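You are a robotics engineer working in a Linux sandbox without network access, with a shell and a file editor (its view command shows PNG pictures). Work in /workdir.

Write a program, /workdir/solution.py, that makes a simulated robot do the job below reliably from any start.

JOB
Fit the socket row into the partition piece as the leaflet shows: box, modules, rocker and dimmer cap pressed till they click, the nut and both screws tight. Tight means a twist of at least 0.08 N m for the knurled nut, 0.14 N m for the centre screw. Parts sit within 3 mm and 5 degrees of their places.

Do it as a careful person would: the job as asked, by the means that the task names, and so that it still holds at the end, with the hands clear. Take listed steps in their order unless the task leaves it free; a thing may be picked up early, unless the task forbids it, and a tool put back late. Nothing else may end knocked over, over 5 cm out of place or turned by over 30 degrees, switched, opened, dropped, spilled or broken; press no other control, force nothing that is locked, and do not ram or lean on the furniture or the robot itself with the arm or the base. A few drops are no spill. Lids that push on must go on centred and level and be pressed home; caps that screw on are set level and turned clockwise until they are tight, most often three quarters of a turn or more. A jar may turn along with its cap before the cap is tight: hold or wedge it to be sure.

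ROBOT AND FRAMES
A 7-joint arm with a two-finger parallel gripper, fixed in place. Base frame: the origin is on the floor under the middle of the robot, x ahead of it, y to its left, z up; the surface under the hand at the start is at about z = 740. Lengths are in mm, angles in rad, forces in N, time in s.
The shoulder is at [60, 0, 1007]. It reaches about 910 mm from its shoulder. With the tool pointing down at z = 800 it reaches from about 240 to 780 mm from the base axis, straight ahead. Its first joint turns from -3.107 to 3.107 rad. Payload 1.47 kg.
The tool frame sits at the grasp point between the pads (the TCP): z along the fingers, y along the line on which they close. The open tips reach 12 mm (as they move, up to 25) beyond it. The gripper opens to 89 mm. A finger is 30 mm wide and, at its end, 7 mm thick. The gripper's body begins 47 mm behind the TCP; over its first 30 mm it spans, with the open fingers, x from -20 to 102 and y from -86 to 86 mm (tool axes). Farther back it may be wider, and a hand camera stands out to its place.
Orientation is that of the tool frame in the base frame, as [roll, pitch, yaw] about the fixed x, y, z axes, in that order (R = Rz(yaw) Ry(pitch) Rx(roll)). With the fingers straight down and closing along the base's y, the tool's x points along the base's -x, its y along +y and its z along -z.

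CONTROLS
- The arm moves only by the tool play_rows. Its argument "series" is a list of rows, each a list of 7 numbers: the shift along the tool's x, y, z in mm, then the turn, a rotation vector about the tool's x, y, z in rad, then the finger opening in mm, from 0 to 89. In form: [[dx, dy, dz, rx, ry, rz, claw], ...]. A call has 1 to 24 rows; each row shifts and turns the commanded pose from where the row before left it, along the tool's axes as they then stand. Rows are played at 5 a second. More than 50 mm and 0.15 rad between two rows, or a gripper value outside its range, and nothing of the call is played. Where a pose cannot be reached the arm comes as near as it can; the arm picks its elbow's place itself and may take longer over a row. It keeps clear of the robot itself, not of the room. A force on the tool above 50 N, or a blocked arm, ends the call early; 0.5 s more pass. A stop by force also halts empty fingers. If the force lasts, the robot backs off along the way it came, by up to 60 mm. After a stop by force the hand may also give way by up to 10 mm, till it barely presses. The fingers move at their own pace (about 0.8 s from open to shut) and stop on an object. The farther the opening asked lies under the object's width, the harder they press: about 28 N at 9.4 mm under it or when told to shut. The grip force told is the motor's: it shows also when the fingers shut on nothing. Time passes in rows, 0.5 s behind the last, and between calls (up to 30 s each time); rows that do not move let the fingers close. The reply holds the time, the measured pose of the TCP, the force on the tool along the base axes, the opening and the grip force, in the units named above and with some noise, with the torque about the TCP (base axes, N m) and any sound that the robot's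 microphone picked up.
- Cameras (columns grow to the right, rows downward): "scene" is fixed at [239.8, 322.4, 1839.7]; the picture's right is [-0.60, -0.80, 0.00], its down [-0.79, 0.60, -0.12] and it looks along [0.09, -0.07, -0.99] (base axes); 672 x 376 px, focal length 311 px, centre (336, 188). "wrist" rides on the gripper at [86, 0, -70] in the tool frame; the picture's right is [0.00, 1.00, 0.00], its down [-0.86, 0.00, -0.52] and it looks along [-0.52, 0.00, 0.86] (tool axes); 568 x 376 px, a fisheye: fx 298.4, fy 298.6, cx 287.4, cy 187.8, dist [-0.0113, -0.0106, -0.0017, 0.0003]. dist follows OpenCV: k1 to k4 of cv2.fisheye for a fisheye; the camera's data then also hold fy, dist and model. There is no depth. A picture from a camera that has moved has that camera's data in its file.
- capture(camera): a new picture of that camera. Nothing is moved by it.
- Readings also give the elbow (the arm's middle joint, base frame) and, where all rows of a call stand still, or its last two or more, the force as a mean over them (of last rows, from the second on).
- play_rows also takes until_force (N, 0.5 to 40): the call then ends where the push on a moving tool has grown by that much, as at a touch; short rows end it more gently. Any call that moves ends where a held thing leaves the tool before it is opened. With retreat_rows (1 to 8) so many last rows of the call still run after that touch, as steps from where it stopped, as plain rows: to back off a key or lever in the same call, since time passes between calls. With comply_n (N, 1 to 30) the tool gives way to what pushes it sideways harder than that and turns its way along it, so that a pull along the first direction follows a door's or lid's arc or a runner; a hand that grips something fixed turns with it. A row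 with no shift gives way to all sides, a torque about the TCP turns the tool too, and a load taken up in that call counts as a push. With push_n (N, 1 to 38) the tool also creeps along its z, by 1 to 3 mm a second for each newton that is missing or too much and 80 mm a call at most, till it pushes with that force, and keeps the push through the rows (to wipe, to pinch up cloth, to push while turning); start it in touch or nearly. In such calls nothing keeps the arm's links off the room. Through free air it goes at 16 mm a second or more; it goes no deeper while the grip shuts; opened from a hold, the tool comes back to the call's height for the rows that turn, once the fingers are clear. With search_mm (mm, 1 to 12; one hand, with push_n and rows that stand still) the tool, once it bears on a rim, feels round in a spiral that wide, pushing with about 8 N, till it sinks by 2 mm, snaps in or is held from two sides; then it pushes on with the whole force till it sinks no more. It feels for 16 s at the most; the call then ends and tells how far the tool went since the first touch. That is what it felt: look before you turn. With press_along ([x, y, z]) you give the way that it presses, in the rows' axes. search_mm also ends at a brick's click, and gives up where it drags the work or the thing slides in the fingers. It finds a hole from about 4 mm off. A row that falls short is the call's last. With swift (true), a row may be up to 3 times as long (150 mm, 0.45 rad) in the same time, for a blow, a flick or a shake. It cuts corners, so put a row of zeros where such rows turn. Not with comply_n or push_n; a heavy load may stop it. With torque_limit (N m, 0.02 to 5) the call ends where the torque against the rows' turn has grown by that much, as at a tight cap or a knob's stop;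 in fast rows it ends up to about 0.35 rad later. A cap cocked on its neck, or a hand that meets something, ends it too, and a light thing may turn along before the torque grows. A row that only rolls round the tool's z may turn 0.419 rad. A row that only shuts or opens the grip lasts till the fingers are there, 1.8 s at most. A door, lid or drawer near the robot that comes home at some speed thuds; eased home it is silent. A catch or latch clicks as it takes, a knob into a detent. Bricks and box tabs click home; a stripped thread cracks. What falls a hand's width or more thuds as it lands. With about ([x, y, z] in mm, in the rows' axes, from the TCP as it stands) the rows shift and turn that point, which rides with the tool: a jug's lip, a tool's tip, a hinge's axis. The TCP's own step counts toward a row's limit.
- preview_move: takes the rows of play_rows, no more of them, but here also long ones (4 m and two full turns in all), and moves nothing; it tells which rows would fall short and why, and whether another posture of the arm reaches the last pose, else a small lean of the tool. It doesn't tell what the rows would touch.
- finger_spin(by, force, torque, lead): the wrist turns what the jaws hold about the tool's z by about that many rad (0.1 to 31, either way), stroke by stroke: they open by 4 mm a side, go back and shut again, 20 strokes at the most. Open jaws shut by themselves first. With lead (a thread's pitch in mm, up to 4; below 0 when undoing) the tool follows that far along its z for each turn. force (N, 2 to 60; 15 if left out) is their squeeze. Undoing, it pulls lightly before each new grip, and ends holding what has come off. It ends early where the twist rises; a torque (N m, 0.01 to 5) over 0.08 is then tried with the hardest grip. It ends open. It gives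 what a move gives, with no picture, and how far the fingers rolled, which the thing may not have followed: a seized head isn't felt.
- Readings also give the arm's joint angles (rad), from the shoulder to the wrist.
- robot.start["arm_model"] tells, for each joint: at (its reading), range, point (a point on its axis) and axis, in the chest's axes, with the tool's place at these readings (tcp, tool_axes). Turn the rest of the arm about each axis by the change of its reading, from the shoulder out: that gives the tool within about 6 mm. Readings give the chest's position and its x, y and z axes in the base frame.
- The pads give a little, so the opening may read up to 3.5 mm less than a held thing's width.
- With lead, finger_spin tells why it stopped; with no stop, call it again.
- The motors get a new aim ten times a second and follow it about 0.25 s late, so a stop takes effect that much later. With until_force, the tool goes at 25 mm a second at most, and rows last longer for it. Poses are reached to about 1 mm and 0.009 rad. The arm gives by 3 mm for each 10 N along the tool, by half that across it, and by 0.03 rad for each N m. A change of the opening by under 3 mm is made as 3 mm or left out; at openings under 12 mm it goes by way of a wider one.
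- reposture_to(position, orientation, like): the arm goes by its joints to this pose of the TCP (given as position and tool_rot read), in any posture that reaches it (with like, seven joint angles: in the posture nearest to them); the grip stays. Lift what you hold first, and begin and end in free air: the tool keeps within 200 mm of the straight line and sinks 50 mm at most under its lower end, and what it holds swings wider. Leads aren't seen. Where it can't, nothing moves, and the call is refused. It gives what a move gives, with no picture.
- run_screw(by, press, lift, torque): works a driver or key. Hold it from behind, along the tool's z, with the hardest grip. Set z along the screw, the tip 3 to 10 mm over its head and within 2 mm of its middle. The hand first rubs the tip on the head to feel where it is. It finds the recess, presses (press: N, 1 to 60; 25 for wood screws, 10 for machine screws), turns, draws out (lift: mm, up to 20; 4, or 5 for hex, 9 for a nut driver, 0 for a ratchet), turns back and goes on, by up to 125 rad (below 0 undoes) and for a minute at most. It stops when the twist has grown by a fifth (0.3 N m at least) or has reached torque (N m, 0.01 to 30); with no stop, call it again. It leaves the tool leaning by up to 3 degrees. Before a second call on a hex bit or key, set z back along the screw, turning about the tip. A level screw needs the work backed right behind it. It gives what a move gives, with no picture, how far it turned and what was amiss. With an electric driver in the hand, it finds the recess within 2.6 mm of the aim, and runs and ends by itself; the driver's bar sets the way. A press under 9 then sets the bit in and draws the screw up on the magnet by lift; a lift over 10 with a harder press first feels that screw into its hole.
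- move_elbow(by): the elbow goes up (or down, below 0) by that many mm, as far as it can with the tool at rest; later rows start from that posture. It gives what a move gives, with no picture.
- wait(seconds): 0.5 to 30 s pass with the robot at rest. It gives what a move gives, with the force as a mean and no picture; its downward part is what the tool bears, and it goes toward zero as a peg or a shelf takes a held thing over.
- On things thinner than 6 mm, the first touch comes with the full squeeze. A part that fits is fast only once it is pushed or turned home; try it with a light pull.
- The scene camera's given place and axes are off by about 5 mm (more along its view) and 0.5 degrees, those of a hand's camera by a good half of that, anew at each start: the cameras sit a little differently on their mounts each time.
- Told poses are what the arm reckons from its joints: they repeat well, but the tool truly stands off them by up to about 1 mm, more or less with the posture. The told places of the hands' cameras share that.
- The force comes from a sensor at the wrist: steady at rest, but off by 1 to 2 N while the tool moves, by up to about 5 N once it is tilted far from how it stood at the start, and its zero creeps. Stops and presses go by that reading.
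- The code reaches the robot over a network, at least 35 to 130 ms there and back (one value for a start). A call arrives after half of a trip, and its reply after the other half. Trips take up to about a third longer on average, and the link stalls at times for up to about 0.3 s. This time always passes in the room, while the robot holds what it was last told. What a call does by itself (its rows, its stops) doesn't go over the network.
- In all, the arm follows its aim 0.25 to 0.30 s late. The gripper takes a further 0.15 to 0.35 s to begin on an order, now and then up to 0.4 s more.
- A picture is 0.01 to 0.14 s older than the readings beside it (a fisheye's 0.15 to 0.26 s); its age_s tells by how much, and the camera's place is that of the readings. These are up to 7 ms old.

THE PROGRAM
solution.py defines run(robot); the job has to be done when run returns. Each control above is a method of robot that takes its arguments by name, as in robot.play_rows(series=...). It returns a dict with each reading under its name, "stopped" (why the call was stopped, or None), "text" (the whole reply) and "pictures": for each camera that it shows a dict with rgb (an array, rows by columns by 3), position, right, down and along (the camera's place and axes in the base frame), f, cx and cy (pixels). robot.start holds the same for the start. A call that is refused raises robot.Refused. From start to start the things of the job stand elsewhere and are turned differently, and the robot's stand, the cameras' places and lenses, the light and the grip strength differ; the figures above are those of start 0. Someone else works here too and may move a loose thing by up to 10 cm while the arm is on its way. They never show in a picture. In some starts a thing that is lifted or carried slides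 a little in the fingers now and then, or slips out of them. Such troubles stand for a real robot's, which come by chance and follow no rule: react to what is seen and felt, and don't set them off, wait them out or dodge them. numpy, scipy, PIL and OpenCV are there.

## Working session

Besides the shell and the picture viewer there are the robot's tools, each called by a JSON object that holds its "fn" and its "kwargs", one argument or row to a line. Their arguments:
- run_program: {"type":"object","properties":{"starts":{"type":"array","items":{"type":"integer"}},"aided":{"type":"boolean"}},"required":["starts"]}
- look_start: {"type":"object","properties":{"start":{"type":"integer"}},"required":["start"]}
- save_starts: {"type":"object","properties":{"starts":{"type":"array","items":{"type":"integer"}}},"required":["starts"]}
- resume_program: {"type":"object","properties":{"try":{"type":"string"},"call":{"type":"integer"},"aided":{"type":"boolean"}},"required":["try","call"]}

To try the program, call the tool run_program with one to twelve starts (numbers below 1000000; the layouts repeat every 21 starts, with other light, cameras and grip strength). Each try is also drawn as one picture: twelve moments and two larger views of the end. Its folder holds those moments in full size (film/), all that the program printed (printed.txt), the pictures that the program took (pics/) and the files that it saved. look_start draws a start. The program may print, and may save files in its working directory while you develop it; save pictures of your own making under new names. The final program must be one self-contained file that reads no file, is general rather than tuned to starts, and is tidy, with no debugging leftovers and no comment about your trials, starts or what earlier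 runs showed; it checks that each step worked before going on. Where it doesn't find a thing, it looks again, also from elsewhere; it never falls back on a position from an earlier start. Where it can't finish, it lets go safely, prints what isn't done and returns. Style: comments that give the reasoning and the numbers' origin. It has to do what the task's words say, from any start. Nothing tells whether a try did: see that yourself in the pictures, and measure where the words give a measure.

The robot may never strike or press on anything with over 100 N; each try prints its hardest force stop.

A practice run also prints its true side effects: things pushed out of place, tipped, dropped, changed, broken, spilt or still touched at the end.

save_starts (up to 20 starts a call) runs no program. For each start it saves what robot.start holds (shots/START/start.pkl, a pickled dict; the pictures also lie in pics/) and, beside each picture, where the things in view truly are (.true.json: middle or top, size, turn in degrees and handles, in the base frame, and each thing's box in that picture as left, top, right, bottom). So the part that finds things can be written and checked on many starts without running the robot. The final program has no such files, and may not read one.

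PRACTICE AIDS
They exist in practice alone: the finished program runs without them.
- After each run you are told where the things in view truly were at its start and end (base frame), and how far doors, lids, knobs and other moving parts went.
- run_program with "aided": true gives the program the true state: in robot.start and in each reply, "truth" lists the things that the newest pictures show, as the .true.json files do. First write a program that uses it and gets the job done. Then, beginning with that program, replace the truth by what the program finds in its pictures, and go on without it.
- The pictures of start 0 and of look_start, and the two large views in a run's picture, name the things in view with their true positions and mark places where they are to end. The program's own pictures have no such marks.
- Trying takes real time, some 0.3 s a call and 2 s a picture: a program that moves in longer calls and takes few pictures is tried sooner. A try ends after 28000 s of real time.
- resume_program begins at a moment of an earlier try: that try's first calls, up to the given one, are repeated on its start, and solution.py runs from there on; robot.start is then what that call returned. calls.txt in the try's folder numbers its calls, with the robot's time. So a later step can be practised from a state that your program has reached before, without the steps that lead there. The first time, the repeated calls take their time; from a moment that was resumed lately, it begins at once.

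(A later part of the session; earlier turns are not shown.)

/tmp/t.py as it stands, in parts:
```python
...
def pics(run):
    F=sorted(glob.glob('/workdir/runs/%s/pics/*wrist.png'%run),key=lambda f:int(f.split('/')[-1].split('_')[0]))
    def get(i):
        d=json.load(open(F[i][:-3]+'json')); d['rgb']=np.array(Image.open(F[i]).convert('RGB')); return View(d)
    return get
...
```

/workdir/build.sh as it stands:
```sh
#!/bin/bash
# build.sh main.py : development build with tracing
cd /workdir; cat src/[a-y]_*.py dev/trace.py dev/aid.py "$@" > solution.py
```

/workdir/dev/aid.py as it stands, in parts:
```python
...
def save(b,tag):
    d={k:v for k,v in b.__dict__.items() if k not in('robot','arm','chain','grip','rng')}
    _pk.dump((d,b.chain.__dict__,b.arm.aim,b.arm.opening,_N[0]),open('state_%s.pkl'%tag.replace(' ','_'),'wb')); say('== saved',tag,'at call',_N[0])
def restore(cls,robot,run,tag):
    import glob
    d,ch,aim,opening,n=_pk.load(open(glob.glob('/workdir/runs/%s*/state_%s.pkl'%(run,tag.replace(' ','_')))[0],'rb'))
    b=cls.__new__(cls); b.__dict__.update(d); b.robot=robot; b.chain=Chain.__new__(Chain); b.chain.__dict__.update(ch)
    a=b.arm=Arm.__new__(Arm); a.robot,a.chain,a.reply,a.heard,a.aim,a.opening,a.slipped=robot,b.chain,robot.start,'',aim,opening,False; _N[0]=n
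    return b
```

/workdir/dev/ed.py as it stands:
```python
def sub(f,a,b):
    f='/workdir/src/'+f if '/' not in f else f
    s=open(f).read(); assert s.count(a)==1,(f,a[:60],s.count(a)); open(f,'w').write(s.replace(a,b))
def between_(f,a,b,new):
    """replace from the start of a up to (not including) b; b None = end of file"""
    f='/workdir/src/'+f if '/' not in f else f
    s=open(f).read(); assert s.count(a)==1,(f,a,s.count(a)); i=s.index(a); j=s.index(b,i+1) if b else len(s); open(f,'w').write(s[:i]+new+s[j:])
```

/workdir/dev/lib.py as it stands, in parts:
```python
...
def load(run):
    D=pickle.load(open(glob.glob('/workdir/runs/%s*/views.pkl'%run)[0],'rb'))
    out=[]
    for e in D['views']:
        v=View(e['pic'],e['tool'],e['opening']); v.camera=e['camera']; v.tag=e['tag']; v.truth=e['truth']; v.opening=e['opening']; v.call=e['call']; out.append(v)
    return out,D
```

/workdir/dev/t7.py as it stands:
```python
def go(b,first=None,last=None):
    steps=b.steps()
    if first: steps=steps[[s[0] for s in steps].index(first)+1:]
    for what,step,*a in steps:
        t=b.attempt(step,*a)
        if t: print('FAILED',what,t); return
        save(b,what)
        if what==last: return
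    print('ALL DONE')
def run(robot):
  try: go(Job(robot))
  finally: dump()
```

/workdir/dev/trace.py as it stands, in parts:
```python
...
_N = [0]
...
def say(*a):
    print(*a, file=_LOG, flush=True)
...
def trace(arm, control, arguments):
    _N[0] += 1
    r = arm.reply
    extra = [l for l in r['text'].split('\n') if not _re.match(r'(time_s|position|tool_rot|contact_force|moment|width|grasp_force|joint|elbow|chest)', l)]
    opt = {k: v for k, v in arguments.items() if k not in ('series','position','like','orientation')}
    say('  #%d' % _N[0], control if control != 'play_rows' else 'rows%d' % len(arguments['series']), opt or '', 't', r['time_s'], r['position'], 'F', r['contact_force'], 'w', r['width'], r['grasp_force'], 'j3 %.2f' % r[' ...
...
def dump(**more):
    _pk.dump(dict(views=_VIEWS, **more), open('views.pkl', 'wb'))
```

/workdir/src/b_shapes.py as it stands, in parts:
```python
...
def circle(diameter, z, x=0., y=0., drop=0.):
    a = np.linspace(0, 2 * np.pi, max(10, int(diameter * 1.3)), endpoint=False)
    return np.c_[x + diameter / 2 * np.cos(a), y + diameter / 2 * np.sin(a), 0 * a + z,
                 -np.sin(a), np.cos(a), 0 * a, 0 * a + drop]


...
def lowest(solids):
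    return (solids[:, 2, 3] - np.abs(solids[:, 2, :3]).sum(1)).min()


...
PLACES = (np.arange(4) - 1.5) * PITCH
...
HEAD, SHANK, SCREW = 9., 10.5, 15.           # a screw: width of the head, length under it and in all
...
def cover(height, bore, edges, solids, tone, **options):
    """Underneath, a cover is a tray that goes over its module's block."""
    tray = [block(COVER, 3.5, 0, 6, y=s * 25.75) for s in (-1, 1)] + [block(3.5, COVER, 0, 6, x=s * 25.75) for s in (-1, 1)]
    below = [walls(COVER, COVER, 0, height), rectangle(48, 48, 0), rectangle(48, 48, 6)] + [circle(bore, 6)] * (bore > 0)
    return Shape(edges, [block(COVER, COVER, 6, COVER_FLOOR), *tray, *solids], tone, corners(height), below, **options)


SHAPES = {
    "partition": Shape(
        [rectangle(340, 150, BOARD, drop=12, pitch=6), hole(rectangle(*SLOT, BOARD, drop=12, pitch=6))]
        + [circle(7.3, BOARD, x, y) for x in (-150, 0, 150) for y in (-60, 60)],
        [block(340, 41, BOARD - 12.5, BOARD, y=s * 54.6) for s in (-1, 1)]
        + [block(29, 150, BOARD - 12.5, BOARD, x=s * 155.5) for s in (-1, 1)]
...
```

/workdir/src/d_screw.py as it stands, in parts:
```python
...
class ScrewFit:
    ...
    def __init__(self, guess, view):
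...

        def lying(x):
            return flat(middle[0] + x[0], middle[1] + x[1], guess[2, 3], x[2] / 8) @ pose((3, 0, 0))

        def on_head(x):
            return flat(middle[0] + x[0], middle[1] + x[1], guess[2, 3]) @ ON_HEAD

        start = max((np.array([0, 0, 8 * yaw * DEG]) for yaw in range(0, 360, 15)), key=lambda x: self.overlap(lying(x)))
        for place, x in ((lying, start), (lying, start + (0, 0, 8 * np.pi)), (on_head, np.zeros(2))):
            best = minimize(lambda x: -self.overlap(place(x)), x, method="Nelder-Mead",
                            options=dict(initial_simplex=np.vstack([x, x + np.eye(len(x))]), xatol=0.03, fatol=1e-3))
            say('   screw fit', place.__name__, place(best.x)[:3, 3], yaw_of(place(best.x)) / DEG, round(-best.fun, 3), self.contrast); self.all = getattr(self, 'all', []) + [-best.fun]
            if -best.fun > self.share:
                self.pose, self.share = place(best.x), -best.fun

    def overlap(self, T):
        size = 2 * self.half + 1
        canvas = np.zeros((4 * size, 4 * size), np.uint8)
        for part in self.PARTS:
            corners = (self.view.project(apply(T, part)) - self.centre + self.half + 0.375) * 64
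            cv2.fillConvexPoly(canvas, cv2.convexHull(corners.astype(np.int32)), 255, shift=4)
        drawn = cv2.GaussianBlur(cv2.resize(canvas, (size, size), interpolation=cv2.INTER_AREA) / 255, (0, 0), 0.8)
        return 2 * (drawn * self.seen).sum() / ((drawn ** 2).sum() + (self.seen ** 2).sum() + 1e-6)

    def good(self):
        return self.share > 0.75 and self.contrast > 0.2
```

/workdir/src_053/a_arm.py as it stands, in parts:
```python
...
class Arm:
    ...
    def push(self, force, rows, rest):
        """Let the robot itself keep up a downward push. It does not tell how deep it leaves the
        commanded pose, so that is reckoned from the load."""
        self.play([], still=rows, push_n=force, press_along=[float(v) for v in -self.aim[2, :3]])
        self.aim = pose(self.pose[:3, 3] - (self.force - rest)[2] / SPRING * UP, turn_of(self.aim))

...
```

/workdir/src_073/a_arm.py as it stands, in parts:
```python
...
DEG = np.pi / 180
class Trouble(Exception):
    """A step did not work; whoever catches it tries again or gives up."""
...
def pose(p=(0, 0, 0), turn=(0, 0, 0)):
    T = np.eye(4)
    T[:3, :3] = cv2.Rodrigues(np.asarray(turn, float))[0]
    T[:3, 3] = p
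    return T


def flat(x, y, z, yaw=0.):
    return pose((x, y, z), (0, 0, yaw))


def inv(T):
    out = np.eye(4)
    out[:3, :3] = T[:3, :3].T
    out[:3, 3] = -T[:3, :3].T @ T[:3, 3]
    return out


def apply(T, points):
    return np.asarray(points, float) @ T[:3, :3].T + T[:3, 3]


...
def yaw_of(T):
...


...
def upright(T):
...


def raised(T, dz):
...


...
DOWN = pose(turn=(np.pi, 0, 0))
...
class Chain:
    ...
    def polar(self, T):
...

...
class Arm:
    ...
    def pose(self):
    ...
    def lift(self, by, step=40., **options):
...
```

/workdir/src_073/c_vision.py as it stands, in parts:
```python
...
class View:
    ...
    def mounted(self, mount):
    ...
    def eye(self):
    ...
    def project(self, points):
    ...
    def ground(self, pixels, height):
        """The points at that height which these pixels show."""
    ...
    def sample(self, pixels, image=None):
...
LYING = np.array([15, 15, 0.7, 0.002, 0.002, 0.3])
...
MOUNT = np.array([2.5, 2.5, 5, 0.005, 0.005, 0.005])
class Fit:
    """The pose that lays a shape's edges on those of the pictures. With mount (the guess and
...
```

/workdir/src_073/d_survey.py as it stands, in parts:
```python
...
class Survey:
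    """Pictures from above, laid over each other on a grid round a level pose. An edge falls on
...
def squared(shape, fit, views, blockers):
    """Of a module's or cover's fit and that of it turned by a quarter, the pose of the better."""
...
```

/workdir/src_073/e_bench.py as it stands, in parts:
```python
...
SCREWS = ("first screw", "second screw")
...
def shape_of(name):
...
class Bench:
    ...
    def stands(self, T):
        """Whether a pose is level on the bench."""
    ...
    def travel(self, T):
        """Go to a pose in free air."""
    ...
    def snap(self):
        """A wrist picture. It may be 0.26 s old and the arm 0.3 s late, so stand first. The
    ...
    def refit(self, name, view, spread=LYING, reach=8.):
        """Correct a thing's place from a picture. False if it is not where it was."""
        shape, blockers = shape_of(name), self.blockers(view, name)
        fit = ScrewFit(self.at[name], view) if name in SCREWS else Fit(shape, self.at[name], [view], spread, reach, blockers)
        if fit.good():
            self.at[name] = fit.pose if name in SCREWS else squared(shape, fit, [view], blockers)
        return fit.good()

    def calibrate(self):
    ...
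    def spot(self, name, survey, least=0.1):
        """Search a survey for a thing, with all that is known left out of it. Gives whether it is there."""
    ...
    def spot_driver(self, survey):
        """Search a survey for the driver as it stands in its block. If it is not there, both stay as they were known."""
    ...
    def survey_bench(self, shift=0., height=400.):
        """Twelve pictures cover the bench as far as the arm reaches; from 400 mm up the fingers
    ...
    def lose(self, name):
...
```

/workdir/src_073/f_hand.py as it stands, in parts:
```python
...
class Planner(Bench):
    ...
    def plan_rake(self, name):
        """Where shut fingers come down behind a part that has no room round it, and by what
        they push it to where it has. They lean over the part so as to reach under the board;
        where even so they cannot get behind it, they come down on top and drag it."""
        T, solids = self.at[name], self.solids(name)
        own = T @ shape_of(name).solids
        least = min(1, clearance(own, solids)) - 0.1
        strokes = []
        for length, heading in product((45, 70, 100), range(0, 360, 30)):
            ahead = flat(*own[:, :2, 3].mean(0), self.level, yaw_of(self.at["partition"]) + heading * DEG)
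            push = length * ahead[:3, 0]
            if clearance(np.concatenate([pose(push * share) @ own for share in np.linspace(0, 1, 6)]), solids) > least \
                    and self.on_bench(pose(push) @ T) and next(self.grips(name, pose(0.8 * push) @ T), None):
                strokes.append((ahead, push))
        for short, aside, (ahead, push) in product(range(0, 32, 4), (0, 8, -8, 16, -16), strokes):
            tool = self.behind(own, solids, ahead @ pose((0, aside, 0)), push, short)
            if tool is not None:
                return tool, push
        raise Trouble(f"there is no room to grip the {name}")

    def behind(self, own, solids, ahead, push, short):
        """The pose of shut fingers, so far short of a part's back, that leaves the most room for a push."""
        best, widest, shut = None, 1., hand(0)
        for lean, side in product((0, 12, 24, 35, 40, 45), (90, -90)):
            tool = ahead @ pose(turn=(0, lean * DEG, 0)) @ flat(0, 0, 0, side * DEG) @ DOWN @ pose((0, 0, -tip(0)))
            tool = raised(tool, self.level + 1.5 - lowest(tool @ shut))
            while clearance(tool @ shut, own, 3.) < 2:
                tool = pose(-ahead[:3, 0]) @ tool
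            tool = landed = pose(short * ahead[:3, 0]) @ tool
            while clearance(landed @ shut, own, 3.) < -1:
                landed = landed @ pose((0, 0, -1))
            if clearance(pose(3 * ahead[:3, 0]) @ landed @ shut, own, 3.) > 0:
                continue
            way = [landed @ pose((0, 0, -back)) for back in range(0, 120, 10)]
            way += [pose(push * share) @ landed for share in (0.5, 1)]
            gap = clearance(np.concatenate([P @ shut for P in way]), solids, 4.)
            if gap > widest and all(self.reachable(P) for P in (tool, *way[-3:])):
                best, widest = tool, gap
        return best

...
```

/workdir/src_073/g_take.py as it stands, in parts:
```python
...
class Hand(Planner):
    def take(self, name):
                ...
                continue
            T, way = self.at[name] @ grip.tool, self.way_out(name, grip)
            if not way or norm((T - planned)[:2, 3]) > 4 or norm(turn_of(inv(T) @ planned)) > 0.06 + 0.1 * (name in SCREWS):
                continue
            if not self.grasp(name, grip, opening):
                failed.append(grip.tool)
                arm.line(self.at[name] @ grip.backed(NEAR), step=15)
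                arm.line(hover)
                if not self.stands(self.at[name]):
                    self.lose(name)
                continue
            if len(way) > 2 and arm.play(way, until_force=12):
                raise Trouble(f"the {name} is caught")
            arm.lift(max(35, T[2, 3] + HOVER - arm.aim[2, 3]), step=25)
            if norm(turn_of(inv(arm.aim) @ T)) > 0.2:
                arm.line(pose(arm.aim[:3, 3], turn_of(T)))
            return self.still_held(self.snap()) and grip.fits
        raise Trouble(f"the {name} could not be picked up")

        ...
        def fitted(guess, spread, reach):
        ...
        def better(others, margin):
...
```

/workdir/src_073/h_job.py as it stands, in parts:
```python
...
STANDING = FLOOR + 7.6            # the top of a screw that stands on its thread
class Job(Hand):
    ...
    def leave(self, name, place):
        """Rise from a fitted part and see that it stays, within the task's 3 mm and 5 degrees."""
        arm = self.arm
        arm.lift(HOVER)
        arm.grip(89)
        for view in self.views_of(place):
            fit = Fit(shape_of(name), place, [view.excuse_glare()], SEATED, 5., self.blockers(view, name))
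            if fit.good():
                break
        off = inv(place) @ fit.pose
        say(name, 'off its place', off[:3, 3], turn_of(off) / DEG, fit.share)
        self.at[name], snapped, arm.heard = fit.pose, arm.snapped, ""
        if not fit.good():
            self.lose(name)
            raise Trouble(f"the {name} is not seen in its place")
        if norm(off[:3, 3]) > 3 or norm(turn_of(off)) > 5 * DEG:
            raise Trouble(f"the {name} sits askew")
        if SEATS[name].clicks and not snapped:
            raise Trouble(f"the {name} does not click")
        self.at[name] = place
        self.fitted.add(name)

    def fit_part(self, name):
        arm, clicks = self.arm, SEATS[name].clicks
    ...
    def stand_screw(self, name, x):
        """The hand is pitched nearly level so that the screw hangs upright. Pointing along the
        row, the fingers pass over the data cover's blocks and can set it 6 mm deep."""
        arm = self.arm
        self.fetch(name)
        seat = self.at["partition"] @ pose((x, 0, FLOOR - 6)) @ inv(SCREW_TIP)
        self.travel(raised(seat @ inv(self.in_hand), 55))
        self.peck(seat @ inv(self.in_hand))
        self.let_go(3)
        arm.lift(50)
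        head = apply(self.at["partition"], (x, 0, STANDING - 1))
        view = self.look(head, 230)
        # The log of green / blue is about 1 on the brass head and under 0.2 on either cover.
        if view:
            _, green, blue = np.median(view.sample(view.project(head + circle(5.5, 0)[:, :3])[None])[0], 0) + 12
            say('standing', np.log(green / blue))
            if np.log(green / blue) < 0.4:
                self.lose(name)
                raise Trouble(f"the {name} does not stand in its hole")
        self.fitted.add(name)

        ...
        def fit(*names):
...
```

```bash
cd /workdir && python3 - <<'E'
import sys; sys.path.insert(0,'dev')
from ed import *
between_('d_screw.py','''        for place, x in ((lying''','''    def overlap(self, T):''','''        # Seen along its axis a lying screw looks like one on its head, so that pose has to be clearly better.
        for place, x, doubt in ((lying, start, 0), (lying, start + (0, 0, 8 * np.pi), 0), (on_head, np.zeros(2), 0.06)):
            best = minimize(lambda x: doubt - self.overlap(place(x)), x, method="Nelder-Mead",
                            options=dict(initial_simplex=np.vstack([x, x + np.eye(len(x))]), xatol=0.03, fatol=1e-3))
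            if -best.fun > self.share:
                self.pose, self.share = place(best.x), -best.fun
        say('   screw fit', self.pose[:3, 3], yaw_of(self.pose) / DEG, round(self.share, 3), self.contrast, '' if upright(self.pose) else 'ON HEAD')

''')
sub('e_bench.py','''        if fit.good():
            self.at[name] = fit.pose if name in SCREWS else squared(shape, fit, [view], blockers)
        return fit.good()
''','''        # Moved along its length, the box still meets its long edges, which are two thirds of all.
        there = fit.good(0.8) if name == "box" and self.stands(self.at[name]) else fit.good()
        if there:
            self.at[name] = fit.pose if name in SCREWS else squared(shape, fit, [view], blockers)
        return there
''')
sub('g_take.py','''                if not self.stands(self.at[name]):
                    self.lose(name)
                continue
''','''                # A leaning part may have been upset; one that is missed again and again is not where it seems.
                if not self.stands(self.at[name]) or len(failed) % 3 == 0:
                    self.lose(name)
                continue
''')
sub('f_hand.py','''        where even so they cannot get behind it, they come down on top and drag it."""
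        T, solids = self.at[name], self.solids(name)
        own = T @ shape_of(name).solids
''','''        where even so they cannot get behind it, they come down on top and drag it. A screw on its
        head is pushed over by its tip, by fingers that pass 2 mm over it once it lies."""
        T, solids, low = self.at[name], self.solids(name), 1.5
        own = T @ shape_of(name).solids
        if name in SCREWS and not upright(T):
            T, low = flat(*T[:2, 3], self.level), HEAD + 2.5
''')
sub('f_hand.py','''self.behind(own, solids, ahead @ pose((0, aside, 0)), push, short)''','''self.behind(own, solids, ahead @ pose((0, aside, low)), push, short)''')
sub('f_hand.py','''raised(tool, self.level + 1.5 - lowest(tool @ shut))''','''raised(tool, ahead[2, 3] - lowest(tool @ shut))''')
sub('f_hand.py','''        """The pose of shut fingers, so far short of a part's back, that leaves the most room for a push."""''','''        """The pose of shut fingers, as low as ahead and so far short of a part's back, that leaves the most room for a push."""''')
between_('h_job.py','''        # The log of green / blue is about 1''','''        self.fitted.add(name)

    def aim_bit''','''        if view and not stands_in_hole(view, head):
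            self.lose(name)
            raise Trouble(f"the {name} does not stand in its hole")
''')
open('src/d_screw.py','a').write('''

def stands_in_hole(view, head):
    """Whether a screw's head shows at that point, and no shank beside it. The log of green / blue
    is about 1 on brass and under 0.2 on either cover."""
    def brass(diameter):
        _, green, blue = view.sample(view.project(head + circle(diameter, 0)[:, :3])[None])[0].T + 12
        return np.log(green / blue)

    say('standing', np.median(brass(5.5)), brass(16).max())
    return np.median(brass(5.5)) > 0.4 and brass(16).max() < 0.6
''')
E
cat > /tmp/t2.py <<'E'
exec(open('/tmp/t.py').read().split("g=pics")[0])
g=pics('073_start138')
def vals(v,head):
    def brass(d):
        _, green, blue = v.sample(v.project(head + circle(d, 0)[:, :3])[None])[0].T + 12
        return np.log(green / blue)
    return np.median(brass(5.5)),brass(14).max(),brass(16).max(),brass(18).max()
from scipy.spatial.transform import Rotation
for i in (91,94):
    v=g(i); print(i,np.round(vals(v,v.ground((287.4,160),740+85.6)),2))
R=[]
for f in sorted(glob.glob('/workdir/runs/0[67]*/trace.txt')):
    run=f.split('/')[3]; L=open(f).read().split('\n'); V=None; k=0
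    st=glob.glob('/workdir/runs/%s/state_the_data_cover.pkl'%run)
    if not st: continue
    import __main__
    class U(pickle.Unpickler):
        def find_class(s,m,n):
            return globals()[n] if n in globals() and not m.startswith('numpy') else super().find_class(m,n)
    W=U(open(st[0],'rb')).load()[0]['at']['partition']
    for i,l in enumerate(L):
        if l.startswith('standing'):
            V=V or load(run)[0]
            v=V[int(re.search(r'capture (\d+)',L[i-1]).group(1))]
            R.append((*vals(v,apply(W,(PLACES[1-k],0,STANDING-1))),run,k)); k=min(1,k+1)
print(len(R)); A=np.array([r[:4] for r in R]); print(A.min(0),A.max(0))
for r in sorted(R,key=lambda r:-r[2])[:6]: print(np.round(r[:4],2),r[4:])
# the box of 146
g=pics('073_start146')
for i in (31,32,33):
    v=g(i)
    for nm,y in (('old',-88),('new',-118)):
        best=max((Fit(SHAPES['box'],flat(331+dx,y+dy,740,-98*DEG),[v],LYING,8.) for dx in (0,) for dy in (-3,0,3)),key=lambda f:f.share)
        print(i,nm,best.pose[:3,3],round(best.share,2))
E
python3 /tmp/t2.py
```

```text
91 [0.85 1.22 1.15 0.75]
94 [0.86 0.63 0.22 0.16]
68
[ 0.86 -0.15 -0.15 -0.15] [1.16 0.28 0.25 0.25]
[1.01 0.25 0.25 0.25] ('060_start113', 1)
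[1.01 0.21 0.22 0.19] ('060_start107', 1)
[1.06 0.2  0.21 0.2 ] ('063_start121', 1)
[0.94 0.21 0.21 0.25] ('070_start134', 1)
[0.91 0.22 0.21 0.18] ('060_start108', 1)
[1.06 0.21 0.21 0.2 ] ('070_start135', 1)
31 old [335.16 -91.21 741.97] 0.98
31 new [ 331.02 -118.75  741.31] 0.63
32 old [331.65 -83.62 741.2 ] 0.38
32 new [ 332.66 -121.37  742.09] 0.99
33 old [330.83 -86.26 740.62] 0.41
33 new [ 332.4  -121.35  741.81] 0.99
```

```bash
cd /workdir && grep -h "^at " runs/063_start117/trace.txt | head -30; cat > /tmp/r.py <<'E'
def run(robot):
  try:
    b=restore(Job,robot,'063_start117','the data cover'); b.threaded=None; b.fetched_out=set(); _N[0]=488
    a=b.arm; a.aim=a.pose; a.opening=89.
    a.lift(60)
    W=b.at['partition']; bearing=b.chain.polar(W)[1]; views=[]
    for roll in (-130,-45,45,130):
        b.travel(flat(*W[:2,3],b.level+205,bearing+roll*DEG)@DOWN); views.append(b.snap().mounted(np.eye(4)))
    sp=np.array([1,1,.05,.001,.001,.003]); m=np.eye(4)
    for r in (12.,6.):
        fit=Fit(SHAPES['partition'],W,views,sp,r,b.solids('partition'),mount=(m,MOUNT)); m=fit.mount
    b.mount=m; b.at['partition']=flat(*fit.pose[:2,3],b.level,yaw_of(fit.pose)); say('mount',m[:3,3],fit.share)
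    for n in (*SCREWS,'nut'): b.at.pop(n)
    s=Survey(b.survey_bench(),*b.whole)
    for n in ('dimmer cover','rocker','cap','nut'): b.spot(n,s)
    b.spot_driver(s)
    for n in SCREWS: b.spot(n,s)
    if upright(b.at[SCREWS[0]]): b.at[SCREWS[0]],b.at[SCREWS[1]]=b.at[SCREWS[1]],b.at[SCREWS[0]]
    for n in SCREWS: say(n,(inv(W)@b.at[n])[:3,3],upright(b.at[n]))
    save(b,'set')
    go(b,'the data cover','tightening the screws')
  finally: dump()
E
./build.sh dev/t7.py /tmp/r.py
```

```text
at partition [0. 0. 0.] 0
at leaflet [-59.93 177.23   0.85] -2
at tool block [-440.3   101.74   -0.19] 179
at driver [-440.3   101.74   -0.19] 179
at box [  37.03 -146.97    0.66] 7
at frame [-231.4   -17.38   -0.14] 95
at dimmer module [ 246.92 -198.96   -0.47] 1
at data module [ 353.76 -161.38   -0.65] 169
at power module [ 248.59 -103.8    -0.14] 110
at switch module [354.63 -21.62  -0.61] 84
at socket cover [-333.09 -141.4    -0.67] 95
at data cover [-347.12   55.85   -0.02] 170
at dimmer cover [-358.89  -41.26   -0.32] 6
at rocker [-355.63  222.76   -0.58] 161
at cap [226.64  72.74   0.22] 0
at nut [-91.47  -1.02  -0.12] 0
at hand driver [-428.08  -80.6    -0.33] 89
at strip [300.68  66.78  -0.55] 0
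at first screw [ 49.23 112.1    0.  ] -14
at second screw [256.76 141.79   0.  ] -169
```

{"fn": "resume_program", "kwargs": {
  "try": "073_start138",
  "call": 488
}}

```text
start 138: the program ran to its end; ended at 1172 s after 243 calls; force stops 0; side effects: none; picture: runs/074_start138/film.png
truly, at the start (base frame, mm): four-way frame middle [252.0, 493.0, 746.0], turned 50.0 degrees; socket cover middle [92.0, 476.0, 747.0], turned 50.0 degrees; data cover middle [221.0, 626.0, 747.0], turned -55.0 degrees; dimmer cover middle [144.0, 566.0, 744.0], turned -39.0 degrees; cavity box middle [350.0, 212.0, 765.0], turned -38.0 degrees; power module middle [531.0, 94.0, 759.0], turned 65.0 degrees; data module middle [565.0, -21.0, 759.0], turned -56.0 degrees; switch module middle [664.0, 78.0, 759.0], turned 39.0 degrees; dimmer module middle [462.0, 28.0, 770.0], turned -43.0 degrees; switch rocker middle [332.0, 750.0, 747.0], turned -64.0 degrees; knurled nut middle [362.0, 407.0, 744.0], turned 74.0 degrees; dimmer cap middle [639.0, 234.0, 751.0], turned 36.0 degrees; electric cross screwdriver middle [188.0, 724.0, 899.0], turned 45.0 degrees; way bar (green end pushed in: it drives in; red: o middle [192.0, 721.0, 848.0], slid to 5.0 (shut -5.0, open 5.0); cross screwdriver middle [66.0, 587.0, 755.0], turned 45.0 degrees; blank module middle [-27.0, 621.0, 779.0], turned -45.0 degrees
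truly, at the end (base frame, mm): four-way frame middle [428.0, 343.0, 809.0], turned -45.0 degrees; socket cover middle [353.0, 418.0, 817.0], turned 135.0 degrees; data cover middle [402.0, 368.0, 817.0], turned 135.0 degrees; dimmer cover middle [144.0, 566.0, 744.0], turned -39.0 degrees; switch module middle [453.0, 318.0, 797.0], turned -45.0 degrees; dimmer module middle [503.0, 268.0, 808.0], turned -44.0 degrees; switch rocker middle [332.0, 750.0, 747.0], turned -64.0 degrees; knurled nut middle [223.0, 336.0, 744.0], turned -14.0 degrees; dimmer cap middle [639.0, 234.0, 751.0], turned 36.0 degrees; electric cross screwdriver middle [190.0, 723.0, 899.0], turned 45.0 degrees; way bar (green end pushed in: it drives in; red: o middle [193.0, 720.0, 848.0], slid to 5.0 (shut -5.0, open 5.0); electric cross screwdriver shaft middle [188.0, 724.0, 795.0], turned to -2978.8 degrees (shut 0.0, open 360.0); tool block middle [188.0, 724.0, 775.0], turned 45.0 degrees; coffee machine breaker middle [26.0, 738.0, 783.0], turned -45.0 degrees; earth bar middle [58.0, 826.0, 752.0], turned -45.0 degrees; earth leakage switch middle [-17.0, 781.0, 783.0], turned -45.0 degrees
truly, parts that move: way bar (green end pushed in: it drives in; red: o slides from -5 (shut) to 5 (open) mm: 5 at the start, 5 to 5 on the way, 5 at the end; electric cross screwdriver shaft turns from 0 (shut) to 360 (open) degrees: -0 at the start, -2978.8 to -0 on the way, -2978.8 at the end
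```

```bash
cd /workdir; grep -E "screw fit|^rake|^grip|TROUBLE|saved|standing|pecked|driven|^mount|^first|^second|until_force': 10|bad width" runs/074_start138/trace.txt | cut -c1-200
```

```text
mount [-0.66  0.02 -0.38] 1.0
   screw fit [493.36 412.21 743.62] -2.9226697627978606e-14 0.932 0.9534747 ON HEAD
   screw fit [709.98 263.09 740.  ] 146.70200109733187 0.945 1.1300056 
first screw [-1.8  94.95  3.62] False
second screw [257.05 141.41   0.  ] True
== saved set at call 543
rake first screw [ 31.97 -31.67   0.  ] 11.999999999999986
  #550 rows23 {'until_force': 10} t 890.2 [515.3, 385.4, 777.3] F [-0.3, -0.2, -0.9] w 0.0 20.6 j3 -0.01 
   screw fit [496.34 404.54 740.  ] 140.15931402562305 0.936 1.0374671 
grip first screw heading -90.00000000000001 lean 0.0 opening 33.0 tool [-3.   -8.   26.07] 9.0 False cost 29.77777777777778
   screw fit [496.43 404.36 740.  ] 139.64495710399592 0.974 1.1934372 
grip first screw heading 0.0 lean 4.999999999999992 opening 25.0 tool [13.77  0.   26.28] 9.0 True cost 0.0
   screw fit [479.21  52.22 740.  ] -45.70578126726634 0.978 1.181328 
pecked -0.5287902018814066 [-30.97   0.12  83.8 ] [0.07, 0.13, -0.07]
standing 1.0033962 -0.08178003
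== saved the data cover's screw at call 622
grip second screw heading 0.0 lean 4.999999999999992 opening 25.0 tool [13.77  0.   26.28] 9.0 True cost 0.0
   screw fit [709.85 263.01 740.  ] 147.7593858435093 0.937 1.1672248 
pecked -0.8682106033674017 [-101.73    0.39   83.51] [0.04, 0.13, -0.03]
standing 1.0829518 0.17273559
== saved the socket cover's screw at call 654
grip driver heading 90.0 lean 39.973649740325 opening 58.0 tool [ -0.     1.34 200.09] 42 True cost 0.0
driven 0.76 [-36.47   1.11  75.08] True
driven 0.78 [-104.69    0.25   75.24] True
== saved tightening the screws at call 731
```

```bash
cd /workdir && cp -r src src_075 && ./build.sh dev/t7.py
```

```text
(no output)
```

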